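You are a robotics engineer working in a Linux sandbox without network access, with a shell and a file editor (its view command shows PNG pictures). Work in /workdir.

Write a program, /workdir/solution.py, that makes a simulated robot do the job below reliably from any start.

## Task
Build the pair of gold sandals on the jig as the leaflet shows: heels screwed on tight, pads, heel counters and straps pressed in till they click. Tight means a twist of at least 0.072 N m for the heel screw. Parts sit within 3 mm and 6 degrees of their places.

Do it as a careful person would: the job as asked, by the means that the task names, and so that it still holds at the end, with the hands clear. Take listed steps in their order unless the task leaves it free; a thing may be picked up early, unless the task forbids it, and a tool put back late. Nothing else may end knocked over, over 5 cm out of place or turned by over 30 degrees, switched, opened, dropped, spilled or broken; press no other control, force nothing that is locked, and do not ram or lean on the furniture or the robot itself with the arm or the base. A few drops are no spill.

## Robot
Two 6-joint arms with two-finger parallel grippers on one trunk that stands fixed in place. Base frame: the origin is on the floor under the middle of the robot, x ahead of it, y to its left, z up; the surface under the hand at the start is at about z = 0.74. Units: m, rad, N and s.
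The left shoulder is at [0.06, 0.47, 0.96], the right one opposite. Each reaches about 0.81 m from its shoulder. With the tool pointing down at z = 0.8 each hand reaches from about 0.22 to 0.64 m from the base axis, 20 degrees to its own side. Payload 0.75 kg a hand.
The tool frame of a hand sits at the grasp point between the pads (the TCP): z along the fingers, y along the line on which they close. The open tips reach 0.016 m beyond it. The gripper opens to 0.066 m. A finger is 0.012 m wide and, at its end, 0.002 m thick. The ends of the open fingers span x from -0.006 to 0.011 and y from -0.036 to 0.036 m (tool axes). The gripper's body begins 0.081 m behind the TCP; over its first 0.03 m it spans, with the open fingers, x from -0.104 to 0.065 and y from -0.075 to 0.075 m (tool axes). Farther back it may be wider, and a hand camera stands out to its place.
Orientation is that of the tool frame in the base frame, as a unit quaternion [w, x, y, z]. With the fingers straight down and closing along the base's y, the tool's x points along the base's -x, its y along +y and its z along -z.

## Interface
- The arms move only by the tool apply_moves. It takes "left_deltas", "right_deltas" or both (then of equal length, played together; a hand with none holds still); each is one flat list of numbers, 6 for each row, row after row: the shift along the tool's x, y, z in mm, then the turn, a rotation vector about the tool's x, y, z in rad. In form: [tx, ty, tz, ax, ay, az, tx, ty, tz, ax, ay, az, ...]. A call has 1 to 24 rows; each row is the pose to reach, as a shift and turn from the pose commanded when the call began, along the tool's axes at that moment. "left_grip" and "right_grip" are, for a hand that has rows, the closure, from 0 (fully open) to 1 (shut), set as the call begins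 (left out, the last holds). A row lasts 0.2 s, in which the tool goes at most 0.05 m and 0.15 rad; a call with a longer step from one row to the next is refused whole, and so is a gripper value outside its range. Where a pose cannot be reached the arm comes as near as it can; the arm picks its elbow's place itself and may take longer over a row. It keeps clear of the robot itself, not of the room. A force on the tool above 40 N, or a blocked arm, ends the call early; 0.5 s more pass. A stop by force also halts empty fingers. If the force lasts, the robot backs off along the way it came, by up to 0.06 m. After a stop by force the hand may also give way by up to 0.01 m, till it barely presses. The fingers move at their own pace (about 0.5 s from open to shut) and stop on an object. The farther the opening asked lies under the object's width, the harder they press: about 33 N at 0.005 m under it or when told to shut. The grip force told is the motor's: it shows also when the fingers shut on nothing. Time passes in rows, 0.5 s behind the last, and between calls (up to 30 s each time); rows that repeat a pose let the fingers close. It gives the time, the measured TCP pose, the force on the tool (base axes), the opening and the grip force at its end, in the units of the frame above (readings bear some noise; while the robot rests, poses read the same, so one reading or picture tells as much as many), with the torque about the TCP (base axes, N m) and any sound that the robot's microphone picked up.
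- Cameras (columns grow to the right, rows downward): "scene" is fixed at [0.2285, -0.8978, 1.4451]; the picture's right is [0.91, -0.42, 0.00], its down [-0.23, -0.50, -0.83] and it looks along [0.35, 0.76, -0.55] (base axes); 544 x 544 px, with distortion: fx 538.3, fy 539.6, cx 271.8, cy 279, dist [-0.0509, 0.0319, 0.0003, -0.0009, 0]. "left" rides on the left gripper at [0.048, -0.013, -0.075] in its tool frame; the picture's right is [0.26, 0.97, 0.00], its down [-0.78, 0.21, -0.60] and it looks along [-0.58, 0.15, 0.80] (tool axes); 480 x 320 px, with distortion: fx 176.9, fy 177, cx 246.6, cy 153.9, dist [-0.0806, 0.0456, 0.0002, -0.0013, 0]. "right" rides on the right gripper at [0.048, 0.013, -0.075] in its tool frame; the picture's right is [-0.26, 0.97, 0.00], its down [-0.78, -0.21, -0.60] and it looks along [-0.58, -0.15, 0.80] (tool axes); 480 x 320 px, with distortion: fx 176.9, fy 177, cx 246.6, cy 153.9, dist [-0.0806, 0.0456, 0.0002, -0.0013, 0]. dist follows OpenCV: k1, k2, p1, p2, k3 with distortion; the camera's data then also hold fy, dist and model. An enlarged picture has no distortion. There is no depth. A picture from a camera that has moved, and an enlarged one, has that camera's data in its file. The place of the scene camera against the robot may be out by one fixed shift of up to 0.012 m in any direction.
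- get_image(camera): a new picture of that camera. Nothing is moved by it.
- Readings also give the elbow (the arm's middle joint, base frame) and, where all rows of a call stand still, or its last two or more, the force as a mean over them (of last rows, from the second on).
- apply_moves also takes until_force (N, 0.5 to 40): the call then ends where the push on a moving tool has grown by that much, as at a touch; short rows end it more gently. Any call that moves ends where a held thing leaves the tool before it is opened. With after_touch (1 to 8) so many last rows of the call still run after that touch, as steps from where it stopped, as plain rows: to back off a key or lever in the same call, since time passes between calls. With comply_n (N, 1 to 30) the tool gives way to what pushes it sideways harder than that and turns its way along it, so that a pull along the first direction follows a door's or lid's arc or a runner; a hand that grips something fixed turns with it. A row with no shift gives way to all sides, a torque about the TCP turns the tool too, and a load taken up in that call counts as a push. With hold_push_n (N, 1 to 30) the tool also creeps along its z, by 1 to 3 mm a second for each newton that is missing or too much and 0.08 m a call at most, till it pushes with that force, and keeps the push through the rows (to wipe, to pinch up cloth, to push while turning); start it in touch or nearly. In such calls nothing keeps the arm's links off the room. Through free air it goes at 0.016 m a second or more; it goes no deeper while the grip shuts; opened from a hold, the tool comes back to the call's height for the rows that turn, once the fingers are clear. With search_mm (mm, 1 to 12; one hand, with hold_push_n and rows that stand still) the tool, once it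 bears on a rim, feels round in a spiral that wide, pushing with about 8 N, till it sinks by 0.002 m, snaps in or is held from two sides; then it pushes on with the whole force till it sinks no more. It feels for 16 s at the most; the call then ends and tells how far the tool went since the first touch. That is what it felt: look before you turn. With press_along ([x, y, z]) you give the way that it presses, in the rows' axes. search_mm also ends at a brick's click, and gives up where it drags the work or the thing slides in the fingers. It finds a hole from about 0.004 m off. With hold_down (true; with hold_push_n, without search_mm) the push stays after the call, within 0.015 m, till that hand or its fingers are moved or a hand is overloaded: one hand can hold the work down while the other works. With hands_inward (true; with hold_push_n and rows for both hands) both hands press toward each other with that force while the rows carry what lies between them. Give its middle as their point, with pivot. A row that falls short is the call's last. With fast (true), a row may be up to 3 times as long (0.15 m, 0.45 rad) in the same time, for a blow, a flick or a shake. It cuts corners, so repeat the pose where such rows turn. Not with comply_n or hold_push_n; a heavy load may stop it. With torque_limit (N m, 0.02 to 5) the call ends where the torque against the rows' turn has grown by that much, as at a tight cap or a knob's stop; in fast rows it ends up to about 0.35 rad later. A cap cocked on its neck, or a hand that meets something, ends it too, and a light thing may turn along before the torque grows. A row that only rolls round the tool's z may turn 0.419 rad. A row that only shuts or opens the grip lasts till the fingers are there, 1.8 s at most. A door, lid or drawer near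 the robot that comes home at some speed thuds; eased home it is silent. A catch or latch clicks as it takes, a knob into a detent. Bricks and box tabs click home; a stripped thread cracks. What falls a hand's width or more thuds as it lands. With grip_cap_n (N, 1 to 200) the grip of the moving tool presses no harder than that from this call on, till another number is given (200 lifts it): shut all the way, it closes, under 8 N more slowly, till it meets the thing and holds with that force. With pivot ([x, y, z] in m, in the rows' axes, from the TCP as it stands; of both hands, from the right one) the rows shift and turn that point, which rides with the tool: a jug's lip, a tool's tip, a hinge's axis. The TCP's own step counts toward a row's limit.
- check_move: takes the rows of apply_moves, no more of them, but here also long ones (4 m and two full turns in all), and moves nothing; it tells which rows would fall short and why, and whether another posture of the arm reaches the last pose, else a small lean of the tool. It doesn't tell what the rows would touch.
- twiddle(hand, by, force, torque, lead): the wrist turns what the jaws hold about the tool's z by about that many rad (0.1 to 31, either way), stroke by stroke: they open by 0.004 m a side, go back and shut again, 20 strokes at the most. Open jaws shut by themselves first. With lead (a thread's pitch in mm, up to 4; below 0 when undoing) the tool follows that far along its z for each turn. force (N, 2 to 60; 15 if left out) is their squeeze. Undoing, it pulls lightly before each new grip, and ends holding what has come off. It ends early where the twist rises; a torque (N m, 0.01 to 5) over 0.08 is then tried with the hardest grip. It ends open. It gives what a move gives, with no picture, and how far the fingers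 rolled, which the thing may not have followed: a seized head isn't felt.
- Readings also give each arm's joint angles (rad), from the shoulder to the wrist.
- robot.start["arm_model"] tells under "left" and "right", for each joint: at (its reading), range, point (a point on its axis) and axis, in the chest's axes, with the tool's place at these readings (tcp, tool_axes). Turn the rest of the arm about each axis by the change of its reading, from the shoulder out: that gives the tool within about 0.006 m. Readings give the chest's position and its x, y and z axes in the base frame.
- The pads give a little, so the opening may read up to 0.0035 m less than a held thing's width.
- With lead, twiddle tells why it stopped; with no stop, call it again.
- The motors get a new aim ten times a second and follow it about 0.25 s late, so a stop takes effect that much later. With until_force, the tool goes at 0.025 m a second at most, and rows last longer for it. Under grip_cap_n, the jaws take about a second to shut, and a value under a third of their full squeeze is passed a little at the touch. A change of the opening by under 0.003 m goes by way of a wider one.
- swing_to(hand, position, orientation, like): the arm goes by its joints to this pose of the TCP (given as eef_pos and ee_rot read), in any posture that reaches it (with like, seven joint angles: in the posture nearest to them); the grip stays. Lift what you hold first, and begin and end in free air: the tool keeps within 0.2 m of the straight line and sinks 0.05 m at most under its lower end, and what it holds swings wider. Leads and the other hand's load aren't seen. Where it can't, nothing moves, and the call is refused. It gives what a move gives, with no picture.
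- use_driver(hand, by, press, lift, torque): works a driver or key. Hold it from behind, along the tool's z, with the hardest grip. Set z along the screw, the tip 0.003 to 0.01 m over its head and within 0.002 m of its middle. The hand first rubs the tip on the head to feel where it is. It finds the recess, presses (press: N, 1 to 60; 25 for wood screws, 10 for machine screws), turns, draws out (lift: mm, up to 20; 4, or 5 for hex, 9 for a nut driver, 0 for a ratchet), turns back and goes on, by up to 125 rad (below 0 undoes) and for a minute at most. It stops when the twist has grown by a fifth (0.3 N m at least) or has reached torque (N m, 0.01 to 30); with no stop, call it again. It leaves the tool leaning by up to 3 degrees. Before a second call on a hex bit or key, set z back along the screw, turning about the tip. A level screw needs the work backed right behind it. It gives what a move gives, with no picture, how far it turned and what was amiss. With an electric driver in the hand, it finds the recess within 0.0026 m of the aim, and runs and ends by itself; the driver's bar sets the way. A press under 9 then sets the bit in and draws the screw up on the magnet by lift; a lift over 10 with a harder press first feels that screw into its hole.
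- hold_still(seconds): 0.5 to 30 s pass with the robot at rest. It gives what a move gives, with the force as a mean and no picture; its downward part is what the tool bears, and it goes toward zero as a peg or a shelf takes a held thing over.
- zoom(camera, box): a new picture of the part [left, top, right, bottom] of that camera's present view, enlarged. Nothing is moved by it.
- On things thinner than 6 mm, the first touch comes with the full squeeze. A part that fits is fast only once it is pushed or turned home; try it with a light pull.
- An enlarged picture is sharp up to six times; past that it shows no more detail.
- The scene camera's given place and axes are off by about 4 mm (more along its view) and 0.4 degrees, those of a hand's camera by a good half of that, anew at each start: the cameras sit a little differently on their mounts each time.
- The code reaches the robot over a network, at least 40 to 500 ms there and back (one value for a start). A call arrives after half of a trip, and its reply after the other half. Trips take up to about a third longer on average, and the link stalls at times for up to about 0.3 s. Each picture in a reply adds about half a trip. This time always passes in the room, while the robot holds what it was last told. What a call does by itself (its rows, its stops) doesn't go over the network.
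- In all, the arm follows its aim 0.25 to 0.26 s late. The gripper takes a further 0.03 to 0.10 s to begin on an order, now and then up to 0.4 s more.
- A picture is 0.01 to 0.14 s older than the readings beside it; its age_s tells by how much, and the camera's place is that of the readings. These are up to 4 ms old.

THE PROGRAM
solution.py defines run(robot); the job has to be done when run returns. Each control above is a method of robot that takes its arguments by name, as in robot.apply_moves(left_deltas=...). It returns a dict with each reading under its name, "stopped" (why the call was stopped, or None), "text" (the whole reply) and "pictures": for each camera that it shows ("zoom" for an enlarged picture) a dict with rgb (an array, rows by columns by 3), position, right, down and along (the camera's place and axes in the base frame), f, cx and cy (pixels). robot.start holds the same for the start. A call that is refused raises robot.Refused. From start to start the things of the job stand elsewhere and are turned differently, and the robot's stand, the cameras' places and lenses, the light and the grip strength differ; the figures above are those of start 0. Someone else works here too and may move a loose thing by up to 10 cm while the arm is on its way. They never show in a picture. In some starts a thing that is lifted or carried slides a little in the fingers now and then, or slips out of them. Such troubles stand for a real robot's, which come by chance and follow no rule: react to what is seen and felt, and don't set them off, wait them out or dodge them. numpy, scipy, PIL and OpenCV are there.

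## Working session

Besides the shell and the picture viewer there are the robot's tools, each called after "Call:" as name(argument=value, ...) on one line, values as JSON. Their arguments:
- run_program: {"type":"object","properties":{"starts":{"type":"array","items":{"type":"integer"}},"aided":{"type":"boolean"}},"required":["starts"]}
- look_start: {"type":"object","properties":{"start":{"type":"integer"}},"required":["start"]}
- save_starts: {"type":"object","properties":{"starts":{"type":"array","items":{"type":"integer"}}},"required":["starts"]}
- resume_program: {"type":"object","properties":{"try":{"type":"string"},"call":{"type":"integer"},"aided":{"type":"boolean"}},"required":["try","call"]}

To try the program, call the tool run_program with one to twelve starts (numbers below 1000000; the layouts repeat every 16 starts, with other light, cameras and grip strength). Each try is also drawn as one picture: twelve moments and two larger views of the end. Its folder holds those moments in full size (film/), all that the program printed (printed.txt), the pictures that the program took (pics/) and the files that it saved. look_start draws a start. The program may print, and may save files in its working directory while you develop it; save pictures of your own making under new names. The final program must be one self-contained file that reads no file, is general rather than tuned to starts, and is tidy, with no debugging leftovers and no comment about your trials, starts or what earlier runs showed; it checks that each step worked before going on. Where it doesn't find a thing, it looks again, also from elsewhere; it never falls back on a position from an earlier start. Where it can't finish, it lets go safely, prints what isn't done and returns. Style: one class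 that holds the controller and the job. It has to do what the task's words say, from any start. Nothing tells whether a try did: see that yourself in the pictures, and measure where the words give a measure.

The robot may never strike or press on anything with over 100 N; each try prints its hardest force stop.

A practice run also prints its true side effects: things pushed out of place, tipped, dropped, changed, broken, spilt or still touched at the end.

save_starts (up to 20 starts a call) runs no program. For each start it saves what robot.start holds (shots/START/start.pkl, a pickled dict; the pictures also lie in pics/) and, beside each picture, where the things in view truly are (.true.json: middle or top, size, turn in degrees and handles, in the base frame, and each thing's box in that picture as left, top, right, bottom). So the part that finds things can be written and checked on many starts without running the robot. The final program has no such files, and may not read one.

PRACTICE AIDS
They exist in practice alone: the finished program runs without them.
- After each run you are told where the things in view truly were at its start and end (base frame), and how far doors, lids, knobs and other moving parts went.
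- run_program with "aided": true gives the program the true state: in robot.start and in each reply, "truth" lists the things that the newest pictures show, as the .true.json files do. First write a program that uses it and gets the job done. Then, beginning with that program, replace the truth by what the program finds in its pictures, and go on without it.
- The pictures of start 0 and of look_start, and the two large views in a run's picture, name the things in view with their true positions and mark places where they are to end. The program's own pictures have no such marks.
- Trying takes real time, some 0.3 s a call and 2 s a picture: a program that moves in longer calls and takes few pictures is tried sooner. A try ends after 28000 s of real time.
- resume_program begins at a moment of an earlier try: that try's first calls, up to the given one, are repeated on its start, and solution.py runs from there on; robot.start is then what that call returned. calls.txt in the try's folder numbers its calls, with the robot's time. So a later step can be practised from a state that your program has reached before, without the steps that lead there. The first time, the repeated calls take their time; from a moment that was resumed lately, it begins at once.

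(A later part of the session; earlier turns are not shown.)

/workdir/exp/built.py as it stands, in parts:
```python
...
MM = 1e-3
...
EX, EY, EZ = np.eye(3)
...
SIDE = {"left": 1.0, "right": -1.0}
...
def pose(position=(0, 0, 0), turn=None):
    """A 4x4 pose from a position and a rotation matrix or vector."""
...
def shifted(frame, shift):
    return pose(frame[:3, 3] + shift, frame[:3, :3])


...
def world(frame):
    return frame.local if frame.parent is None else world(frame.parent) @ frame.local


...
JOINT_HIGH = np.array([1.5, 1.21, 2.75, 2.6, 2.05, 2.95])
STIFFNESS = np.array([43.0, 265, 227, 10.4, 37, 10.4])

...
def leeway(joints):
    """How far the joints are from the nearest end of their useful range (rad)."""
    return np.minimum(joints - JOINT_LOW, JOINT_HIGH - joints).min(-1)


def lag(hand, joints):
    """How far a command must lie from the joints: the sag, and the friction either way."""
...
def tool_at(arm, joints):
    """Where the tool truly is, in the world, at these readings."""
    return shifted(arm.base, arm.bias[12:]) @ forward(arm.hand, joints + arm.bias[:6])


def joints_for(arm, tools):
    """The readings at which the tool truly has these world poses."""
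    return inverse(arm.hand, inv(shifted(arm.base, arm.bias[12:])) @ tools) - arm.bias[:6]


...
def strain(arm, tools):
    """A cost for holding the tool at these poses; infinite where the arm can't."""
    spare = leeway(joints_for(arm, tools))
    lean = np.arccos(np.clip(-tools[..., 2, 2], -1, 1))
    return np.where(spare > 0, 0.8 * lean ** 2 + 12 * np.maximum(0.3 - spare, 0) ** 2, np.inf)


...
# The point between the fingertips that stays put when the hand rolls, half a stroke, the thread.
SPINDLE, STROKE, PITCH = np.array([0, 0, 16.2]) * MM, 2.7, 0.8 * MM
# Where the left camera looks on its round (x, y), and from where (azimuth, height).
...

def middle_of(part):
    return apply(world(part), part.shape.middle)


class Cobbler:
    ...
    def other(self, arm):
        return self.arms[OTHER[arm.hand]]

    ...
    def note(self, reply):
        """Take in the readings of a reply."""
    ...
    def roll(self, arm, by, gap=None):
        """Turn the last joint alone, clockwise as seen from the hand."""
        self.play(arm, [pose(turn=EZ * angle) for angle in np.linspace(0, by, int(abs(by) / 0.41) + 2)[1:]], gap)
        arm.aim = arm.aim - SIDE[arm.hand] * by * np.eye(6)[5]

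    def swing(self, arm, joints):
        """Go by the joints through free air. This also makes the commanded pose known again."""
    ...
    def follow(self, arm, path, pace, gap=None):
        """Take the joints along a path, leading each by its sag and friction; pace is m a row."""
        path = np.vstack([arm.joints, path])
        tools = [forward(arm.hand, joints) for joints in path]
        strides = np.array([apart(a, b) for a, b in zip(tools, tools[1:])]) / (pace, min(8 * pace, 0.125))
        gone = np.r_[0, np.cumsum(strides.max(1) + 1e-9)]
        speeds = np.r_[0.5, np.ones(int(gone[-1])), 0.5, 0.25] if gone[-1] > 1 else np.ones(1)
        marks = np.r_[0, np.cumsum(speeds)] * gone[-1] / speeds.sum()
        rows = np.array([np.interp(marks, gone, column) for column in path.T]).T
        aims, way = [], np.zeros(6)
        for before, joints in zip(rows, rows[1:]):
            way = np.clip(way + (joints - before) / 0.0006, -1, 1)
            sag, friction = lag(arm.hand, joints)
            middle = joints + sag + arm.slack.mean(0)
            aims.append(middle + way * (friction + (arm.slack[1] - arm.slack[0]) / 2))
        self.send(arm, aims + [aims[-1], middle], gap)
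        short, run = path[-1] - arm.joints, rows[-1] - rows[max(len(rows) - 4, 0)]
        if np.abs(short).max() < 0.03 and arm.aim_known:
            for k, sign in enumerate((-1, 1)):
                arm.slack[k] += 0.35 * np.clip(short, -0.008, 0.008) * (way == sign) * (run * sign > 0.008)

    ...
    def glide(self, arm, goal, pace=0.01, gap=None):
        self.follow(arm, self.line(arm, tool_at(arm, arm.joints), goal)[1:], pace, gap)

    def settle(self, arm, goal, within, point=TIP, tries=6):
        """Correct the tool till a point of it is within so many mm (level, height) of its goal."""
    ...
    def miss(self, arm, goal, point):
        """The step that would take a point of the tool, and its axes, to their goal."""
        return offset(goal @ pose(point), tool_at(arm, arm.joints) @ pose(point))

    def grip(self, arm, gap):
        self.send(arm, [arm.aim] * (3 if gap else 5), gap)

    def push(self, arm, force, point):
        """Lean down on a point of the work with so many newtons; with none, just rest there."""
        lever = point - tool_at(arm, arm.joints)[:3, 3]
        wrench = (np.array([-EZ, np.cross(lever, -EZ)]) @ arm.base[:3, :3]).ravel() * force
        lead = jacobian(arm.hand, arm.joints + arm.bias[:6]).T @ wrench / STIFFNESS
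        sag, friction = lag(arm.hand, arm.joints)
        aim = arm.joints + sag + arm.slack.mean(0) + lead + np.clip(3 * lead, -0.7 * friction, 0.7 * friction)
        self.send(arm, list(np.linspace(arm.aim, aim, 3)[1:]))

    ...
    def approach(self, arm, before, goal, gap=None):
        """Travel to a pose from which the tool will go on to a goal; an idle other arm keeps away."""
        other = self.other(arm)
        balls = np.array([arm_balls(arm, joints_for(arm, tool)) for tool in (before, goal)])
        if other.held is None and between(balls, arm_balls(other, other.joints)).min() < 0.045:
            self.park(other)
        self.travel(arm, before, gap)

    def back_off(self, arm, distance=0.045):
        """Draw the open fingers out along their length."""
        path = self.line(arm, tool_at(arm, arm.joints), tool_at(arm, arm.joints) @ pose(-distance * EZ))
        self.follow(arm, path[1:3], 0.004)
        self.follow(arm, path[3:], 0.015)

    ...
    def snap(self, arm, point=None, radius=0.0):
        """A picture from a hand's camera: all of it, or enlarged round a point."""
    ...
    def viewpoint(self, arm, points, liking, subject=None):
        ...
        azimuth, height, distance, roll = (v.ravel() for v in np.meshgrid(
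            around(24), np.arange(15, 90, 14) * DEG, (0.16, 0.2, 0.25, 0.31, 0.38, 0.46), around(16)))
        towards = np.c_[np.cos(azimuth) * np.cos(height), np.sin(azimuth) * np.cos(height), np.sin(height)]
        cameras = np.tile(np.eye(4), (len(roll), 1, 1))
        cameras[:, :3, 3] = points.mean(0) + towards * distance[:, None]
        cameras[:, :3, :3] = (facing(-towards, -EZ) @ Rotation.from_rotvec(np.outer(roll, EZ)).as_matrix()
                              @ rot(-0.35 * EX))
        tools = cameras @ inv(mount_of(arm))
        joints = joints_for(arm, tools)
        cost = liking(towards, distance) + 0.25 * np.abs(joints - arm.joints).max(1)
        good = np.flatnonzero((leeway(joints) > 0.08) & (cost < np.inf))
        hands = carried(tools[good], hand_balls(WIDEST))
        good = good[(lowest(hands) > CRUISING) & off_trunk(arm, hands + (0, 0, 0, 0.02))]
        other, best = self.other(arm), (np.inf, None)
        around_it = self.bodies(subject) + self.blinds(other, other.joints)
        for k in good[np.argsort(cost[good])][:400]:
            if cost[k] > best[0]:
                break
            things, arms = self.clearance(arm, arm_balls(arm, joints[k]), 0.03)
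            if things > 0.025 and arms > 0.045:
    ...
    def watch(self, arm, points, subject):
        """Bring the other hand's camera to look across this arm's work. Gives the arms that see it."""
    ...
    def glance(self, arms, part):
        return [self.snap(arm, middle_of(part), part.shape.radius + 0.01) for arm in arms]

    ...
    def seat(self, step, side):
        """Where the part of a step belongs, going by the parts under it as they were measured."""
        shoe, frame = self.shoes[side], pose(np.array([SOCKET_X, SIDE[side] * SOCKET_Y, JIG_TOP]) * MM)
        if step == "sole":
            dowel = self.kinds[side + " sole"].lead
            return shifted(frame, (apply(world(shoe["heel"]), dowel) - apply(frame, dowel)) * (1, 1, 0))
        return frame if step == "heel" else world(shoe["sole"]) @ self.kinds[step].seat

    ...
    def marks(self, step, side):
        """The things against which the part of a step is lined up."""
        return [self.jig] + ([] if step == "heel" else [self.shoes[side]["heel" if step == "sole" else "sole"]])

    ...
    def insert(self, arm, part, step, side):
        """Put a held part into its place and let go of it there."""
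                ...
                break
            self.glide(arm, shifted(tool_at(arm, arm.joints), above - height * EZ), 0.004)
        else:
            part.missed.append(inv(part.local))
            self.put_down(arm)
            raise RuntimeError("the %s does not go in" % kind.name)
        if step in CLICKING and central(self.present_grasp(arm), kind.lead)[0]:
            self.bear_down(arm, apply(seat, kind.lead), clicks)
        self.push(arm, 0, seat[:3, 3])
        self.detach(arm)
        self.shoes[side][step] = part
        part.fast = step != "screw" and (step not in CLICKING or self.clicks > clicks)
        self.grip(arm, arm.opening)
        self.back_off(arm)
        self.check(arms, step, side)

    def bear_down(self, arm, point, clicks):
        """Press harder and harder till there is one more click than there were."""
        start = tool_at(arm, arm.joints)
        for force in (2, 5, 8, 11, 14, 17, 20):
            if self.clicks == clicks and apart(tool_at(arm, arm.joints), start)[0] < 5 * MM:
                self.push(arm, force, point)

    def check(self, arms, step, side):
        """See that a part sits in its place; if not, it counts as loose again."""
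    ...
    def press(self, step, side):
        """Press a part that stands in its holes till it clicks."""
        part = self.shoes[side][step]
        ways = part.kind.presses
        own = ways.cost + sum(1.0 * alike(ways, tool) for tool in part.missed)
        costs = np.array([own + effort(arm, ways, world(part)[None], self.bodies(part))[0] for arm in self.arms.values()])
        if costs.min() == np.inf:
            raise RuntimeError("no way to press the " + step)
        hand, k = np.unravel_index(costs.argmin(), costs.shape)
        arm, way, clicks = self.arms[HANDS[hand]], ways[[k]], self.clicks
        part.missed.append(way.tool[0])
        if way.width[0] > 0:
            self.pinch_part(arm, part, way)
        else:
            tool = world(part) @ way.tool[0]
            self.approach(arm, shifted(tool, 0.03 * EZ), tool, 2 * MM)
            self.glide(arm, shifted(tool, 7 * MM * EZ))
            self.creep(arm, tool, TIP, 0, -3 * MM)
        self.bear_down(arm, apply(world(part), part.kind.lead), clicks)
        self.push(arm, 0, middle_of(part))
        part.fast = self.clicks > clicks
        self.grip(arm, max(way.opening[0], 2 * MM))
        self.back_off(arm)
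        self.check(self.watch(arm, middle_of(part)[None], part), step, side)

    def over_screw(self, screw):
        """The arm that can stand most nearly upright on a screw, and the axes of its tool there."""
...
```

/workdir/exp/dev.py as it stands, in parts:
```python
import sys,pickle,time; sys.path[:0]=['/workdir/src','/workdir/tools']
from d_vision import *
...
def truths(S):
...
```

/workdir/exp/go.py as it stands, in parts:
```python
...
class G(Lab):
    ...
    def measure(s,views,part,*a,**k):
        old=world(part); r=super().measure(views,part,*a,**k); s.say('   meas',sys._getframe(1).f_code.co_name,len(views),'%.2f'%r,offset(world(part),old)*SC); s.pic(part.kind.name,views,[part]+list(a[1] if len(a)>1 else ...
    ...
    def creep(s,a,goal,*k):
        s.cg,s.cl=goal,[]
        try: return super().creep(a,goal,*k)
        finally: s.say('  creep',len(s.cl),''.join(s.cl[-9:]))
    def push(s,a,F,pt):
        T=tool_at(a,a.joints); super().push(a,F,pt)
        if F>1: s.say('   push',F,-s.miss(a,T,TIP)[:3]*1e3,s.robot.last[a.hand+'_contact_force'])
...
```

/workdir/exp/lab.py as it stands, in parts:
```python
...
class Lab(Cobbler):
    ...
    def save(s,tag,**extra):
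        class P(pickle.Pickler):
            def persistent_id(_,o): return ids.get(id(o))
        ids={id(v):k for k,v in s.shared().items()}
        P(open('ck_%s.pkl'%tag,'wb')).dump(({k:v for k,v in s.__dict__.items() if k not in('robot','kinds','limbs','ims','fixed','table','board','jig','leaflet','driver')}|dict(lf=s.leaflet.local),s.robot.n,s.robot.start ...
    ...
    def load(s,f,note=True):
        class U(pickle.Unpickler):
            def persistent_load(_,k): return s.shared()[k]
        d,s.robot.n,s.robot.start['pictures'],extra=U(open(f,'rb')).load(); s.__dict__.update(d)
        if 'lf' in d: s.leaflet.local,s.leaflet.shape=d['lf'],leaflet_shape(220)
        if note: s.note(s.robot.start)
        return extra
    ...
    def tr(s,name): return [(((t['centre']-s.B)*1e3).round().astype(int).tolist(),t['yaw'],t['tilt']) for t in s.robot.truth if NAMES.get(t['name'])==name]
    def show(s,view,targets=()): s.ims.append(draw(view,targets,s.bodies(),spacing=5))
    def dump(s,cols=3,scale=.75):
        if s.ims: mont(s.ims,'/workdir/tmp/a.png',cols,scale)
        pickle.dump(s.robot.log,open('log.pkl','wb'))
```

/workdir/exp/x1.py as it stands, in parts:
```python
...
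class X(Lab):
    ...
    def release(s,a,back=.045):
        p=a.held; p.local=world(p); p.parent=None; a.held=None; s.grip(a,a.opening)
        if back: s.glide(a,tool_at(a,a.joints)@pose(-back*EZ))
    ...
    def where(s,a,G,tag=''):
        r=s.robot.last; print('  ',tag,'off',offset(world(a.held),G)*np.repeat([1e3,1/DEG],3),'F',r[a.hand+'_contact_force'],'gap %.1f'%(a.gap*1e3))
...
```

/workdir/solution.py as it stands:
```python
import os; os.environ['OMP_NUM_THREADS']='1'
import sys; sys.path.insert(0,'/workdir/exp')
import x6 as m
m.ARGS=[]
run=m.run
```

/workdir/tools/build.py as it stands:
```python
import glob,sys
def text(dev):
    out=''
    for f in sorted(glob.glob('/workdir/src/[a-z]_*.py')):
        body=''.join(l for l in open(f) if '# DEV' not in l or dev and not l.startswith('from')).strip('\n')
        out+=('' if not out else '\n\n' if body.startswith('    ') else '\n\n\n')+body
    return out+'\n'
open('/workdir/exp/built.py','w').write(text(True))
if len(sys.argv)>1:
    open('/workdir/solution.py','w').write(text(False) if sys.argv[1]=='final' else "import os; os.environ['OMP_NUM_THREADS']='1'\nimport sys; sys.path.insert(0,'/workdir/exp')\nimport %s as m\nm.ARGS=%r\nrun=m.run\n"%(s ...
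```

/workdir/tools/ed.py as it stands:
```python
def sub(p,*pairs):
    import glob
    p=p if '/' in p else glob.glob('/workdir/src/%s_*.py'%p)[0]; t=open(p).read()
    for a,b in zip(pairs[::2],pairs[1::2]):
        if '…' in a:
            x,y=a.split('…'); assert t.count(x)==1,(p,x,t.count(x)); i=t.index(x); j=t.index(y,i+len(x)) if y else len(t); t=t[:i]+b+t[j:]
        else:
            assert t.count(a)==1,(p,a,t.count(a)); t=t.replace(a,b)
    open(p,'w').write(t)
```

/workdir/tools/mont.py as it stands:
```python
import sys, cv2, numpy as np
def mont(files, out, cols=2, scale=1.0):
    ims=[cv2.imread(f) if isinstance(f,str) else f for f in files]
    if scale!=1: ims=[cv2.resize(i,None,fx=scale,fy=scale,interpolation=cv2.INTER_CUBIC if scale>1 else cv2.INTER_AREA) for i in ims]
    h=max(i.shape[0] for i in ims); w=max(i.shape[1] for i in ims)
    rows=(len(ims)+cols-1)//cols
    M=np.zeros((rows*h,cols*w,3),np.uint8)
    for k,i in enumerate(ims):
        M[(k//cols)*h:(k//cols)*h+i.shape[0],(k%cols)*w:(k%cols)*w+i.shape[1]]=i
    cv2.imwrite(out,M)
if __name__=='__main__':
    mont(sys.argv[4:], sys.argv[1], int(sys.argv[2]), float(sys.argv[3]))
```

View /workdir/tmp/a.png

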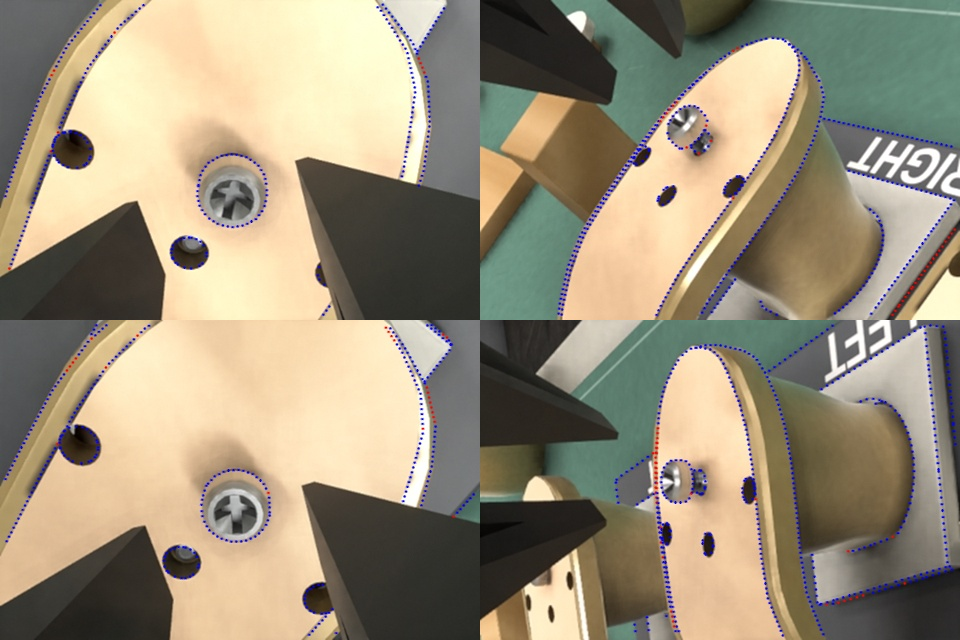

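```bash
cd /workdir
cat > /tmp/e.py <<'E'
import sys; sys.path.insert(0,'/workdir/tools')
from ed import sub
sub('f','''    spare = leeway(joints_for(arm, tools))
    lean = np.arccos(np.clip(-tools[..., 2, 2], -1, 1))
    return np.where(spare > 0, 0.8 * lean ** 2 + 12 * np.maximum(0.3 - spare, 0) ** 2, np.inf)''','''    joints = joints_for(arm, tools)
    spare, stretch = leeway(joints), np.maximum(STEADY_ELBOW - joints[..., 2], 0)
    lean = np.arccos(np.clip(-tools[..., 2, 2], -1, 1))
    return np.where(spare > 0, 0.8 * lean ** 2 + 12 * np.maximum(0.3 - spare, 0) ** 2 + 4 * stretch ** 2, np.inf)''')
sub('e','STIFFNESS = ','''# With the elbow straighter than this, the hand jumps about by millimetres as it moves.
STEADY_ELBOW = 1.05
STIFFNESS = ''')
sub('j','if np.abs(short).max() < 0.03 and arm.aim_known:','if np.abs(short).max() < 0.03 and arm.aim_known and arm.joints[2] > STEADY_ELBOW:',
 'with so many newtons; with none, just rest there."""','with so many newtons."""',
 'np.array([0, 0, 16.2]) * MM, 2.7','np.array([0.6, 0, 16.2]) * MM, 2.7')
sub('m','''        self.push(arm, 0, seat[:3, 3])
''','','''        self.push(arm, 0, middle_of(part))
''','','''                self.push(arm, force, point)
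''','''                self.push(arm, force, point)
        self.push(arm, 2, point)
''','    def tighten(self, side):…    # ------------------------------------------------------------ the job','''    def find_head(self, arms, side):
        """Measure a screw in its shoe, if it shows. Gives how far it stands proud."""
        screw = self.shoes[side]["screw"]
        views = [self.snap(arm, world(screw)[:3, 3], 0.03) for arm in arms]
        self.measure(views, screw, ((1.2, 1.2, 0.5), 0.5), self.marks("screw", side))
        return world(screw)[2, 3] - self.seat("screw", side)[2, 3]

    def on_screw(self, arm, axes, side, height):
        """The tool's pose with its tips so high over a screw's seat, and its last joint as it is."""
        place = np.r_[world(self.shoes[side]["screw"])[:2, 3], self.seat("screw", side)[2, 3] + height]
        joints = np.r_[joints_for(arm, pose(place, axes) @ pose(-SPINDLE))[:5], arm.joints[5]]
        return pose(place, tool_at(arm, joints)[:3, :3]) @ pose(-SPINDLE)

    def stroke(self, arm, screw, seating):
        """Turn a gripped screw as far as the wrist goes. Gives the twists felt on the way.

        The thread drags the heel round, so while the head seats, short turns back keep it square.
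        """
        twists = []
        while rolled(arm) < STROKE - 0.5:
            by = min(STROKE - rolled(arm), 1.22 if seating else 2.8)
            self.roll(arm, by)
            twists.append(arm.twist)
            if seating:
                self.roll(arm, -0.18)
        screw.local = shifted(screw.local, -STROKE / math.pi * PITCH * EZ)
        return twists

    def tighten(self, side):
        """Run a screw down with the fingers, stroke by stroke, till they slip on its head."""
        screw = self.shoes[side]["screw"]
        arm, axes = self.over_screw(screw)
        over = pose(world(screw)[:3, 3], axes) @ pose(-SPINDLE)
        arm.spinning, arm.opening = True, 0.018
        self.approach(arm, shifted(over, 0.016 * EZ), over, arm.opening)
        arms = self.watch(arm, world(screw)[None, :3, 3], screw)
        lean = math.hypot(*axes[:2, 2])
        twists, height = [], 1.2 * MM + 0.008 * lean
        for _ in range(18):
            self.roll(arm, -STROKE - rolled(arm))
            proud = max(self.find_head(arms, side), 0)
            self.settle(arm, self.on_screw(arm, axes, side, height + 0.5 * proud), (0.7, 0.6), SPINDLE, 8)
            self.grip(arm, 0)
            if 0.006 < arm.gap < 0.011:
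                twists += self.stroke(arm, screw, proud < 1.2 * MM)
                screw.local[2, 3] = max(screw.local[2, 3], self.seat("screw", side)[2, 3])
            else:
                height -= 0.5 * MM
            print("      proud %.1f gap %.1f" % (proud / MM, arm.gap / MM), np.round(twists[-5:], 3).tolist(), self.miss(arm, self.on_screw(arm, axes, side, 0), SPINDLE)[:3] / -MM, self.tr("screw"), self.tr("heel"))  # DEV
            self.grip(arm, arm.opening)
            if proud < 0.8 * MM and sum(twist > 0.045 for twist in twists[-6:]) >= 5:
                screw.local, screw.fast = self.seat("screw", side), True
                break
            if lean > 0.04:
                self.glide(arm, shifted(tool_at(arm, arm.joints), 2.5 * MM * EZ), 0.004)
        self.back_off(arm, 0.025)
        arm.spinning = False
        if not screw.fast:
            if proud > 4 * MM:
                self.shoes[side].pop("screw").in_doubt = True
            raise RuntimeError("the screw does not go down")

''')
sub('j','''def middle_of(part):''','''def rolled(arm):
    """How far the last joint is commanded to be turned, clockwise as seen from the hand."""
    return -SIDE[arm.hand] * arm.aim[5]


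def middle_of(part):''')
E
python /tmp/e.py; cat > exp/x7.py <<'E'
from go import *
import go
def run(robot):
    s=G(robot); s.B=truths(0)[0]; s.load('/workdir/runs/034_start0/ck_417.pkl'); s.say=lambda *a:0
    for a in s.arms.values(): print(a.slack*1e3)
    sc=s.shoes['right']['screw']; a,axes=s.over_screw(sc)
    s.note(s.robot.apply_moves(**{a.hand+'_deltas':[0]*6,'grip_cap_n':20}))
    s.tighten('right'); s.save('A'); print('ck',s.robot.n); a.spinning=True
    arms=list(s.arms.values())
    for F in (10,16,22,28):
        s.roll(a,-1.5-rolled(a)); s.grip(a,.003); s.find_head(arms,'right'); print('before',s.tr('screw'),a.gap)
        s.settle(a,s.on_screw(a,axes,'right',.006),(.6,1),SPINDLE); T=s.on_screw(a,axes,'right',.004); s.creep(a,T,SPINDLE,0,-.002)
        for f in np.linspace(0,F,4)[1:]: s.push(a,f,T[:3,3])
        for k in range(3):
            s.roll(a,.6); s.glance([s.other(a)],sc); print(F,'%.3f'%a.twist,s.robot.last[a.hand+'_contact_force'],-s.miss(a,T,SPINDLE)[:3]*1e3,'%.1f'%(a.gap*1e3),s.tr('screw'),s.tr('heel'))
        s.push(a,2,T[:3,3]); s.back_off(a,.02)
    s.dump()
E
python tools/build.py x7
```

```text
(no output)
```

Call:
resume_program(try="034_start0", call=417, aided=true)

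```text
start 0: the program crashed; ended at 744 s after 109 calls; force stops 0; side effects: sd screw0 is still touched; sd sole right is still touched; picture: runs/036_start0/film.png
truly, at the start (base frame, m): block heel middle [0.626, 0.349, 0.774], turned 47.0 degrees; left sandal sole middle [0.505, 0.12, 0.775], turned -90.0 degrees; block heel middle [0.478, 0.409, 0.765], turned 120.0 degrees; right sandal sole middle [0.505, -0.24, 0.775], turned -90.0 degrees; heel pad middle [0.365, 0.225, 0.761], turned -90.0 degrees; heel counter middle [0.384, 0.288, 0.77], turned 166.0 degrees; wide strap middle [0.571, 0.42, 0.764], turned 160.0 degrees; bow strap middle [0.667, 0.193, 0.753], turned -148.0 degrees; heel pad middle [0.365, -0.345, 0.761], turned -90.0 degrees; heel counter middle [0.326, -0.271, 0.769], turned 138.0 degrees; wide strap middle [0.589, -0.323, 0.773], turned -94.0 degrees; bow strap middle [0.74, -0.474, 0.747], turned 43.0 degrees; sandal kit board middle [0.49, -0.06, 0.767], turned -90.0 degrees; sandal jig middle [0.505, -0.06, 0.756], turned -90.0 degrees; cross screwdriver middle [0.49, -0.438, 0.764], turned 0.0 degrees
truly, at the end (base frame, m): block heel middle [0.412, -0.118, 0.784], turned -95.0 degrees; left sandal sole middle [0.505, -0.005, 0.783], turned -90.0 degrees; block heel middle [0.413, -0.005, 0.782], turned -90.0 degrees; right sandal sole middle [0.505, -0.119, 0.787], turned -90.0 degrees; heel screw middle [0.413, -0.121, 0.806], turned -19.0 degrees; heel pad middle [0.365, 0.225, 0.761], turned -90.0 degrees; heel counter middle [0.384, 0.288, 0.77], turned 166.0 degrees; bow strap middle [0.667, 0.193, 0.753], turned -148.0 degrees; heel pad middle [0.365, -0.345, 0.761], turned -90.0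 degrees; heel counter middle [0.326, -0.271, 0.769], turned 138.0 degrees; wide strap middle [0.589, -0.323, 0.773], turned -94.0 degrees; bow strap middle [0.74, -0.474, 0.747], turned 43.0 degrees; sandal kit board middle [0.49, -0.06, 0.767], turned -90.0 degrees; sandal jig middle [0.505, -0.06, 0.756], turned -90.0 degrees; sandal leaflet middle [0.797, -0.054, 0.873], turned -86.0 degrees; cross screwdriver middle [0.49, -0.438, 0.764], turned 0.0 degrees
.9 -2.7  2.8  5.   4.4 -0.2]]
[[-0.7  1.9  2.3 -2.7 -2.2 -1.9]
 [ 0.3 -3.1  2.6  7.8  1.5  1.5]]
      proud 4.3 gap 7.5 [-0.011, 0.001] [-0.   0.2  3.6] [([-76, -55, 69], 63.0, 1)] [([-78, -55, 43], -95.0, 0), ([-77, 55, 42], -90.0, 0)]
      proud 3.4 gap 7.5 [-0.011, 0.001, 0.009, 0.032] [0.1 0.1 3.6] [([-77, -55, 69], 115.0, 1)] [([-78, -55, 43], -95.0, 1), ([-77, 55, 42], -90.0, 0)]
      proud 2.7 gap 7.8 [0.001, 0.009, 0.032, 0.04, 0.001] [-0.3  0.9  3. ] [([-77, -54, 68], 169.0, 1)] [([-78, -55, 43], -95.0, 1), ([-77, 55, 42], -90.0, 0)]
      proud 2.2 gap 7.9 [0.032, 0.04, 0.001, 0.041, 0.01] [-0.5  0.7  3.1] [([-77, -54, 67], -137.0, 2)] [([-79, -55, 43], -95.0, 2), ([-77, 55, 42], -90.0, 0)]
      proud 1.3 gap 7.5 [0.001, 0.041, 0.01, 0.05, 0.031] [-0.7  0.1  1.9] [([-77, -55, 67], -85.0, 1)] [([-79, -55, 43], -95.0, 1), ([-77, 55, 42], -90.0, 0)]
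      proud 0.5 gap 7.9 [0.019, -0.001, -0.01, 0.051, 0.03] [-0.7  0.3  2.3] [([-77, -55, 65], -13.0, 1)] [([-78, -55, 42], -94.0, 1), ([-77, 55, 42], -90.0, 0)]
      proud 0.0 gap 7.7 [0.001, -0.01, 0.052, -0.01, 0.031] [ 0.  -0.4  2.3] [([-76, -54, 66], 52.0, 2)] [([-78, -54, 44], -95.0, 2), ([-77, 55, 42], -90.0, 0)]
   #526 apply_moves: stopped in row 3 (right hand): the held thing left the tool; the commanded pose is now the measured one
Traceback (most recent call last):
  File "/workdir/exp/x7.py", line 8, in run
    s.tighten('right'); s.save('A'); print('ck',s.robot.n); a.spinning=True
    ~~~~~~~~~^^^^^^^^^
  File "/workdir/exp/built.py", line 2234, in tighten
    twists += self.stroke(arm, screw, proud < 1.2 * MM)
              ~~~~~~~~~~~^^^^^^^^^^^^^^^^^^^^^^^^^^^^^^
  File "/workdir/exp/built.py", line 2211, in stroke
    self.roll(arm, by)
    ~~~~~~~~~^^^^^^^^^
  File "/workdir/exp/built.py", line 1480, in roll
    self.play(arm, [pose(turn=EZ * angle) for angle in np.linspace(0, by, int(abs(by) / 0.41) + 2)[1:]], gap)
    ~~~~~~~~~^^^^^^^^^^^^^^^^^^^^^^^^^^^^^^^^^^^^^^^^^^^^^^^^^^^^^^^^^^^^^^^^^^^^^^^^^^^^^^^^^^^^^^^^^^^^^^^^
  File "/workdir/exp/built.py", line 1476, in play
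    raise RuntimeError(reply["stopped"] or "the %s arm fell short" % arm.hand)
RuntimeError: stopped in row 3 (right hand): the held thing left the tool; the commanded pose is now the measured one
```

```bash
cd /workdir && tail -22 runs/036_start0/calls.txt | cut -c1-170; ls runs/036_start0/v; python tools/mont.py tmp/a.png 1 1 $(ls runs/036_start0/v/* | tail -2)
```

```text
505 717.5 s apply_moves
506 718.8 s apply_moves
507 719.6 s apply_moves
508 720.9 s apply_moves
509 724.3 s apply_moves
510 724.4 s zoom
511 724.6 s zoom
512 726.1 s apply_moves
513 727.3 s apply_moves
514 728.6 s apply_moves
515 729.9 s apply_moves
516 731.1 s apply_moves
517 733.1 s apply_moves
518 734.4 s apply_moves
519 735.5 s apply_moves
520 736.8 s apply_moves
521 737.6 s apply_moves
522 739.0 s apply_moves
523 740.0 s apply_moves
524 741.2 s apply_moves
525 742.0 s apply_moves
526 743.8 s apply_moves
425_screw.jpg
434_screw.jpg
441_screw.jpg
455_screw.jpg
464_screw.jpg
472_screw.jpg
493_screw.jpg
511_screw.jpg
```

View /workdir/tmp/a.png

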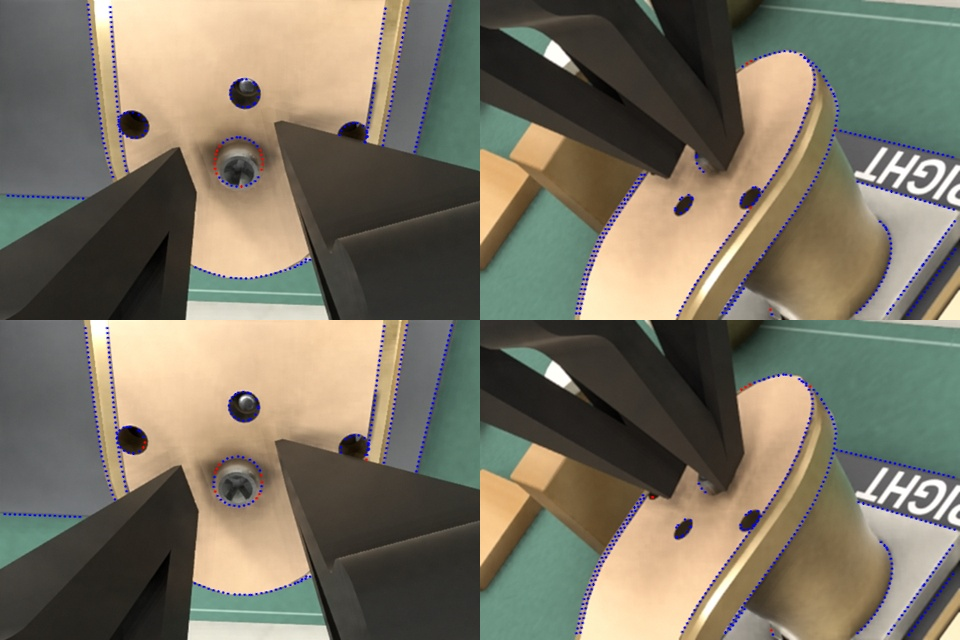

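```bash
cd /workdir && cat > exp/x7.py <<'E'
from go import *
import go
def run(robot):
    s=G(robot); s.B=truths(0)[0]; s.load('/workdir/runs/034_start0/ck_417.pkl'); s.say=lambda *a:0; s.robot.n=511
    for a in s.arms.values(): a.aim=a.joints+lag(a.hand,a.joints)[0]
    sc=s.shoes['right']['screw']; a=s.arms['right']; s.free_arms=lambda p:[a]; a,axes=s.over_screw(sc); sc.local=s.seat('screw','right')
    s.note(s.robot.apply_moves(**{a.hand+'_deltas':[0]*6,'grip_cap_n':200}))
    s.back_off(a,.02); s.swing(a,a.joints)
    arms=list(s.arms.values())
    for F in (5,10,16,22):
        s.roll(a,-1.5-rolled(a)); s.grip(a,.003); s.find_head(arms,'right'); print('before',s.robot.n,s.tr('screw'),a.gap)
        s.settle(a,s.on_screw(a,axes,'right',.006),(.6,1),SPINDLE); T=s.on_screw(a,axes,'right',.004); s.creep(a,T,SPINDLE,0,-.002)
        for f in np.linspace(0,F,4)[1:]: s.push(a,f,T[:3,3])
        for k in range(4):
            s.roll(a,.8); v=s.snap(s.other(a),T[:3,3],.03); print(F,'%.3f'%a.twist,s.robot.last[a.hand+'_contact_force'],-s.miss(a,T,SPINDLE)[:3]*1e3,'%.1f'%(a.gap*1e3),s.tr('screw'),s.tr('heel')[:1])
        s.show(v); s.dump(2,1)
        s.push(a,2,T[:3,3]); s.back_off(a,.02)
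E
python tools/build.py x7
```

```text
(no output)
```

Call:
resume_program(try="036_start0", call=511, aided=true)

```text
start 0: the program ran to its end; ended at 858 s after 125 calls; force stops 0; side effects: none; picture: runs/037_start0/film.png
truly, at the start (base frame, m): block heel middle [0.626, 0.349, 0.774], turned 47.0 degrees; left sandal sole middle [0.505, 0.12, 0.775], turned -90.0 degrees; block heel middle [0.478, 0.409, 0.765], turned 120.0 degrees; right sandal sole middle [0.505, -0.24, 0.775], turned -90.0 degrees; heel pad middle [0.365, 0.225, 0.761], turned -90.0 degrees; heel counter middle [0.384, 0.288, 0.77], turned 166.0 degrees; wide strap middle [0.571, 0.42, 0.764], turned 160.0 degrees; bow strap middle [0.667, 0.193, 0.753], turned -148.0 degrees; heel pad middle [0.365, -0.345, 0.761], turned -90.0 degrees; heel counter middle [0.326, -0.271, 0.769], turned 138.0 degrees; wide strap middle [0.589, -0.323, 0.773], turned -94.0 degrees; bow strap middle [0.74, -0.474, 0.747], turned 43.0 degrees; sandal kit board middle [0.49, -0.06, 0.767], turned -90.0 degrees; sandal jig middle [0.505, -0.06, 0.756], turned -90.0 degrees; cross screwdriver middle [0.49, -0.438, 0.764], turned 0.0 degrees
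truly, at the end (base frame, m): block heel middle [0.411, -0.115, 0.782], turned -96.0 degrees; left sandal sole middle [0.505, -0.005, 0.783], turned -90.0 degrees; block heel middle [0.412, -0.005, 0.782], turned -90.0 degrees; right sandal sole middle [0.504, -0.116, 0.783], turned -90.0 degrees; heel screw middle [0.413, -0.116, 0.804], turned -15.0 degrees; heel pad middle [0.365, 0.225, 0.761], turned -90.0 degrees; heel counter middle [0.384, 0.288, 0.77], turned 166.0 degrees; bow strap middle [0.667, 0.193, 0.753], turned -148.0 degrees; heel pad middle [0.365, -0.345, 0.761], turned -90.0 degrees; heel counter middle [0.326, -0.271, 0.769], turned 138.0 degrees; wide strap middle [0.589, -0.323, 0.773], turned -94.0 degrees; bow strap middle [0.74, -0.474, 0.747], turned 43.0 degrees; sandal kit board middle [0.49, -0.06, 0.767], turned -90.0 degrees; sandal jig middle [0.505, -0.06, 0.756], turned -90.0 degrees; sandal leaflet middle [0.797, -0.054, 0.873], turned -86.0 degrees; cross screwdriver middle [0.49, -0.438, 0.764], turned 0.0 degrees
before 519 [([-76, -55, 64], 52.0, 0)] 0.0031
5 0.060 [4.1, 2.4, 10.3] [ 1.4 -0.1 -2.3] 2.8 [([-77, -55, 64], 16.0, 0)] [([-78, -55, 42], -95.0, 0)]
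5 0.030 [4.4, 1.5, 7.9] [ 2.1 -1.3 -2.1] 2.8 [([-77, -55, 64], 15.0, 0)] [([-78, -55, 42], -96.0, 0)]
5 0.020 [2.2, -0.8, 9.4] [ 3.2 -2.5 -2.1] 3.6 [([-77, -55, 64], 15.0, 0)] [([-78, -54, 42], -96.0, 0)]
5 0.039 [1.3, -2.0, 8.4] [ 3.4 -3.1 -2.1] 3.2 [([-77, -54, 64], 10.0, 0)] [([-78, -54, 42], -96.0, 0)]
before 555 [([-77, -55, 64], 10.0, 0)] 0.0031
10 0.009 [7.0, 5.7, 14.9] [ 0.5 -2.1 -2.5] 3.1 [([-77, -55, 64], 1.0, 0)] [([-78, -55, 42], -96.0, 0)]
10 -0.003 [1.4, -0.2, 11.0] [-0.1 -3.  -2.5] 2.5 [([-77, -55, 64], 0.0, 0)] [([-78, -55, 42], -96.0, 0)]
10 0.071 [3.7, 3.0, 13.4] [-0.5 -3.1 -2.6] 3.2 [([-77, -55, 64], 0.0, 0)] [([-78, -55, 42], -96.0, 0)]
10 0.011 [2.5, 2.4, 13.3] [-1.2 -2.2 -2.4] 3.3 [([-77, -55, 64], -3.0, 0)] [([-78, -54, 42], -96.0, 0)]
before 580 [([-77, -55, 64], -3.0, 0)] 0.0033
16 0.040 [3.6, 2.7, 14.3] [-2.3 -0.8 -2.4] 3.7 [([-77, -56, 64], -13.0, 1)] [([-79, -55, 42], -96.0, 1)]
16 0.070 [2.3, 2.7, 14.7] [-2.9 -0.9 -2.5] 3.6 [([-77, -56, 65], -13.0, 1)] [([-79, -55, 42], -96.0, 1)]
16 0.059 [5.6, 6.3, 17.3] [-3.2 -0.6 -2.7] 3.2 [([-77, -56, 64], -13.0, 0)] [([-79, -55, 42], -96.0, 0)]
16 0.060 [4.4, 6.6, 16.8] [-3.4 -0.2 -2.7] 2.9 [([-77, -56, 64], -14.0, 0)] [([-79, -55, 42], -96.0, 0)]
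before 610 [([-77, -55, 64], -14.0, 0)] 0.0033
22 0.058 [7.3, 7.1, 24.6] [-1.4 -0.6 -2.6] 3.9 [([-77, -56, 64], -14.0, 1)] [([-79, -56, 42], -96.0, 1)]
22 0.069 [6.5, 8.0, 23.3] [-2.  -0.6 -2.7] 3.9 [([-77, -56, 64], -15.0, 0)] [([-79, -56, 42], -96.0, 0)]
22 0.069 [2.2, 4.6, 20.9] [-2.6 -0.2 -2.6] 3.2 [([-77, -56, 64], -15.0, 0)] [([-79, -55, 42], -96.0, 0)]
22 0.069 [2.7, 4.1, 21.7] [-3.5  0.2 -2.6] 2.6 [([-77, -56, 64], -16.0, 0)] [([-79, -55, 42], -96.0, 0)]
```

View /workdir/tmp/a.png

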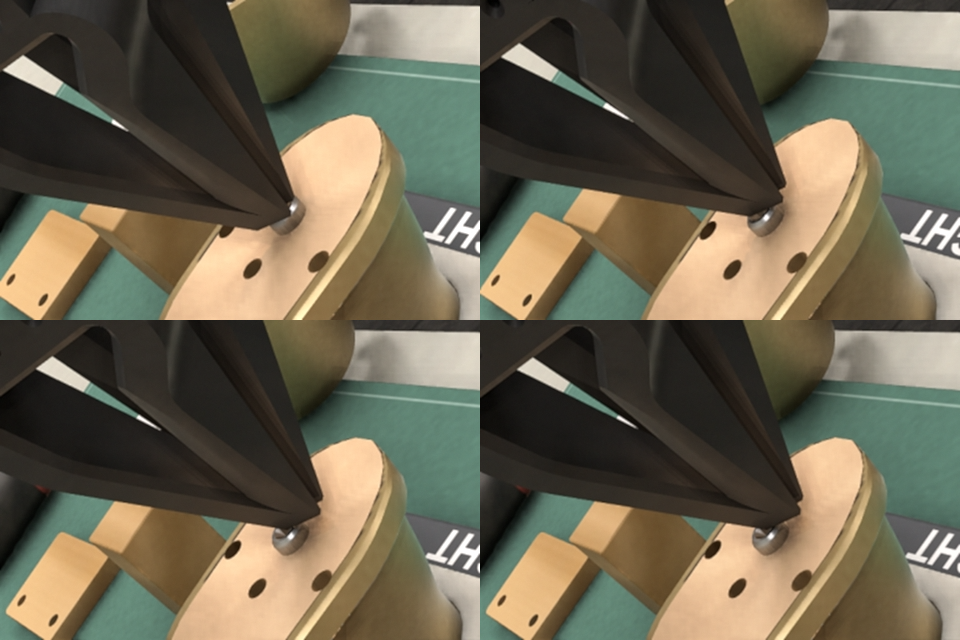

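```bash
cd /workdir
cat > /tmp/e.py <<'E'
import sys; sys.path.insert(0,'/workdir/tools')
from ed import sub
sub('m','''        The thread drags the heel round, so…        screw.local = shifted''','''        The hand bears down meanwhile, lest the thread drag the heel round in its socket.
        """
        twists, head = [], world(screw)[:3, 3]
        self.push(arm, 6, head)
        while rolled(arm) < STROKE - 0.3:
            self.roll(arm, min(STROKE - rolled(arm), 0.8 if seating else 2.8))
            twists.append(arm.twist)
            if seating: print("         ", "%.3f %.1f" % (arm.twist, arm.gap / MM), self.robot.last[arm.hand + "_contact_force"], self.tr("screw"), self.tr("heel"))  # DEV
        self.push(arm, 1, head)
''','''            if lean > 0.04:
                self.glide(arm, shifted(tool_at(arm, arm.joints), 2.5 * MM * EZ), 0.004)''','''            self.glide(arm, self.on_screw(arm, axes, side, proud + 5 * MM), 0.004)''')
E
python /tmp/e.py; cat > exp/x7.py <<'E'
from go import *
import go
def run(robot):
    s=G(robot); s.B=truths(0)[0]; s.load('/workdir/runs/034_start0/ck_417.pkl'); s.say=lambda *a:0
    tr=s.tr; s.tr=lambda n:tr(n)[0]; fh=s.find_head
    def f(*a):
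        r=fh(*a); s.save(str(s.robot.n)); return r
    s.find_head=f
    s.tighten('right'); s.save(str(s.robot.n)); print('ck',s.robot.n,s.tr('screw'),s.tr('heel'))
    s.dump()
E
python tools/build.py x7
```

```text
(no output)
```

Call:
resume_program(try="034_start0", call=417, aided=true)

```text
start 0: the program crashed; ended at 600 s after 7 calls; force stops 0; side effects: none; picture: runs/038_start0/film.png
truly, at the start (base frame, m): block heel middle [0.626, 0.349, 0.774], turned 47.0 degrees; left sandal sole middle [0.505, 0.12, 0.775], turned -90.0 degrees; block heel middle [0.478, 0.409, 0.765], turned 120.0 degrees; right sandal sole middle [0.505, -0.24, 0.775], turned -90.0 degrees; heel pad middle [0.365, 0.225, 0.761], turned -90.0 degrees; heel counter middle [0.384, 0.288, 0.77], turned 166.0 degrees; wide strap middle [0.571, 0.42, 0.764], turned 160.0 degrees; bow strap middle [0.667, 0.193, 0.753], turned -148.0 degrees; heel pad middle [0.365, -0.345, 0.761], turned -90.0 degrees; heel counter middle [0.326, -0.271, 0.769], turned 138.0 degrees; wide strap middle [0.589, -0.323, 0.773], turned -94.0 degrees; bow strap middle [0.74, -0.474, 0.747], turned 43.0 degrees; sandal kit board middle [0.49, -0.06, 0.767], turned -90.0 degrees; sandal jig middle [0.505, -0.06, 0.756], turned -90.0 degrees; cross screwdriver middle [0.49, -0.438, 0.764], turned 0.0 degrees
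truly, at the end (base frame, m): block heel middle [0.413, -0.115, 0.782], turned -90.0 degrees; left sandal sole middle [0.505, -0.005, 0.783], turned -90.0 degrees; block heel middle [0.413, -0.005, 0.782], turned -90.0 degrees; right sandal sole middle [0.505, -0.115, 0.783], turned -90.0 degrees; heel screw middle [0.414, -0.115, 0.809], turned 11.0 degrees; heel pad middle [0.365, 0.225, 0.761], turned -90.0 degrees; heel counter middle [0.384, 0.288, 0.77], turned 166.0 degrees; bow strap middle [0.667, 0.193, 0.753], turned -148.0 degrees; heel pad middle [0.365, -0.345, 0.761], turned -90.0 degrees; heel counter middle [0.326, -0.271, 0.769], turned 138.0 degrees; wide strap middle [0.589, -0.323, 0.773], turned -94.0 degrees; bow strap middle [0.74, -0.474, 0.747], turned 43.0 degrees; sandal kit board middle [0.49, -0.06, 0.767], turned -90.0 degrees; sandal jig middle [0.505, -0.06, 0.756], turned -90.0 degrees; sandal leaflet middle [0.797, -0.054, 0.873], turned -86.0 degrees; cross screwdriver middle [0.49, -0.438, 0.764], turned 0.0 degrees
Traceback (most recent call last):
  File "/workdir/exp/x7.py", line 9, in run
    s.tighten('right'); s.save(str(s.robot.n)); print('ck',s.robot.n,s.tr('screw'),s.tr('heel'))
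    ~~~~~~~~~^^^^^^^^^
  File "/workdir/exp/built.py", line 2230, in tighten
    proud = max(self.find_head(arms, side), 0)
                ~~~~~~~~~~~~~~^^^^^^^^^^^^
  File "/workdir/exp/x7.py", line 7, in f
    r=fh(*a); s.save(str(s.robot.n)); return r
              ~~~~~~^^^^^^^^^^^^^^^^
  File "/workdir/exp/lab.py", line 31, in save
    P(open('ck_%s.pkl'%tag,'wb')).dump(({k:v for k,v in s.__dict__.items() if k not in('robot','kinds','limbs','ims','fixed','table','board','jig','leaflet','driver')}|dict(lf=s.leaflet.local),s.robot.n,s.robot.start['pictures'],extra)); pass
    ~~~~~~~~~~~~~~~~~~~~~~~~~~~~~~~~~~^^^^^^^^^^^^^^^^^^^^^^^^^^^^^^^^^^^^^^^^^^^^^^^^^^^^^^^^^^^^^^^^^^^^^^^^^^^^^^^^^^^^^^^^^^^^^^^^^^^^^^^^^^^^^^^^^^^^^^^^^^^^^^^^^^^^^^^^^^^^^^^^^^^^^^^^^^^^^^^^^^^^^^^^^^^^^^^^^^^^^^^^^^^^^^^^^^^^^^
AttributeError: Can't get local object 'run.<locals>.<lambda>'
```

```bash
cd /workdir && sed -i "s/for k,v in s.__dict__.items() if k not in/for k,v in s.__dict__.items() if not callable(v) and k not in/" exp/lab.py
```

```text
(no output)
```

Call:
resume_program(try="034_start0", call=417, aided=true)

```text
start 0: the program crashed; ended at 779 s after 132 calls; force stops 0; side effects: sd screw0 is still touched; picture: runs/039_start0/film.png
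truly, at the start (base frame, m): block heel middle [0.626, 0.349, 0.774], turned 47.0 degrees; left sandal sole middle [0.505, 0.12, 0.775], turned -90.0 degrees; block heel middle [0.478, 0.409, 0.765], turned 120.0 degrees; right sandal sole middle [0.505, -0.24, 0.775], turned -90.0 degrees; heel pad middle [0.365, 0.225, 0.761], turned -90.0 degrees; heel counter middle [0.384, 0.288, 0.77], turned 166.0 degrees; wide strap middle [0.571, 0.42, 0.764], turned 160.0 degrees; bow strap middle [0.667, 0.193, 0.753], turned -148.0 degrees; heel pad middle [0.365, -0.345, 0.761], turned -90.0 degrees; heel counter middle [0.326, -0.271, 0.769], turned 138.0 degrees; wide strap middle [0.589, -0.323, 0.773], turned -94.0 degrees; bow strap middle [0.74, -0.474, 0.747], turned 43.0 degrees; sandal kit board middle [0.49, -0.06, 0.767], turned -90.0 degrees; sandal jig middle [0.505, -0.06, 0.756], turned -90.0 degrees; cross screwdriver middle [0.49, -0.438, 0.764], turned 0.0 degrees
truly, at the end (base frame, m): block heel middle [0.411, -0.115, 0.782], turned -92.0 degrees; left sandal sole middle [0.505, -0.005, 0.783], turned -90.0 degrees; block heel middle [0.412, -0.005, 0.782], turned -90.0 degrees; right sandal sole middle [0.504, -0.116, 0.783], turned -90.0 degrees; heel screw middle [0.413, -0.115, 0.804], turned 15.0 degrees; heel pad middle [0.365, 0.225, 0.761], turned -90.0 degrees; heel counter middle [0.384, 0.288, 0.77], turned 166.0 degrees; bow strap middle [0.667, 0.193, 0.753], turned -148.0 degrees; heel pad middle [0.365, -0.345, 0.761], turned -90.0 degrees; heel counter middle [0.326, -0.271, 0.769], turned 138.0 degrees; wide strap middle [0.589, -0.323, 0.773], turned -94.0 degrees; bow strap middle [0.74, -0.474, 0.747], turned 43.0 degrees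; sandal kit board middle [0.49, -0.06, 0.767], turned -90.0 degrees; sandal jig middle [0.504, -0.06, 0.756], turned -90.0 degrees; sandal leaflet middle [0.797, -0.054, 0.873], turned -86.0 degrees; cross screwdriver middle [0.49, -0.438, 0.764], turned 0.0 degrees
 1)
          0.008 7.4 [1.4, 0.1, 7.3] ([-77, -56, 65], 92.0, 1) ([-79, -56, 42], -90.0, 1)
          0.029 7.4 [0.2, -0.2, 6.9] ([-77, -56, 65], 46.0, 1) ([-79, -56, 42], -90.0, 1)
          0.019 7.4 [2.5, 0.2, 6.6] ([-77, -56, 65], 0.0, 0) ([-79, -56, 42], -91.0, 1)
          0.029 7.4 [1.4, 1.2, 8.5] ([-77, -56, 65], -34.0, 0) ([-79, -56, 42], -91.0, 0)
      proud 0.0 gap 7.4 [0.009, 0.008, 0.029, 0.019, 0.029] [-0.2 -0.7  0.1] ([-77, -56, 65], -34.0, 1) ([-79, -56, 42], -91.0, 1)
          0.071 7.3 [2.1, 1.4, 6.6] ([-77, -56, 65], -81.0, 0) ([-79, -55, 42], -91.0, 0)
          0.000 7.4 [2.4, 1.3, 8.1] ([-78, -56, 65], -127.0, 0) ([-79, -56, 42], -91.0, 1)
          0.020 7.4 [4.7, 0.6, 7.1] ([-78, -56, 65], -173.0, 1) ([-79, -56, 42], -92.0, 1)
          -0.010 7.3 [0.0, -2.2, 5.6] ([-78, -56, 65], 141.0, 1) ([-79, -56, 42], -92.0, 1)
          -0.041 7.3 [0.6, -2.9, 5.1] ([-78, -56, 65], 94.0, 0) ([-79, -56, 42], -92.0, 1)
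          0.011 7.3 [4.7, 3.8, 8.0] ([-77, -55, 64], 49.0, 0) ([-79, -55, 42], -92.0, 0)
          0.062 7.3 [4.9, 3.7, 9.6] ([-77, -56, 64], 15.0, 0) ([-79, -55, 42], -92.0, 0)
      proud 0.0 gap 7.3 [0.02, -0.01, -0.041, 0.011, 0.062] [-0.4 -0.4 -0.6] ([-77, -56, 64], 15.0, 0) ([-79, -55, 42], -92.0, 0)
   #549 apply_moves: stopped in row 3 (right hand): the held thing left the tool; the commanded pose is now the measured one
Traceback (most recent call last):
  File "/workdir/exp/x7.py", line 9, in run
    s.tighten('right'); s.save(str(s.robot.n)); print('ck',s.robot.n,s.tr('screw'),s.tr('heel'))
    ~~~~~~~~~^^^^^^^^^
  File "/workdir/exp/built.py", line 2232, in tighten
    self.grip(arm, 0)
    ~~~~~~~~~^^^^^^^^
  File "/workdir/exp/built.py", line 1541, in grip
    self.send(arm, [arm.aim] * (3 if gap else 5), gap)
    ~~~~~~~~~^^^^^^^^^^^^^^^^^^^^^^^^^^^^^^^^^^^^^^^^^
  File "/workdir/exp/built.py", line 1465, in send
    self.play(arm, inv(poses[first]) @ poses[first + 1:first + 25], gap)
    ~~~~~~~~~^^^^^^^^^^^^^^^^^^^^^^^^^^^^^^^^^^^^^^^^^^^^^^^^^^^^^^^^^^^
  File "/workdir/exp/built.py", line 1476, in play
    raise RuntimeError(reply["stopped"] or "the %s arm fell short" % arm.hand)
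RuntimeError: stopped in row 3 (right hand): the held thing left the tool; the commanded pose is now the measured one
```

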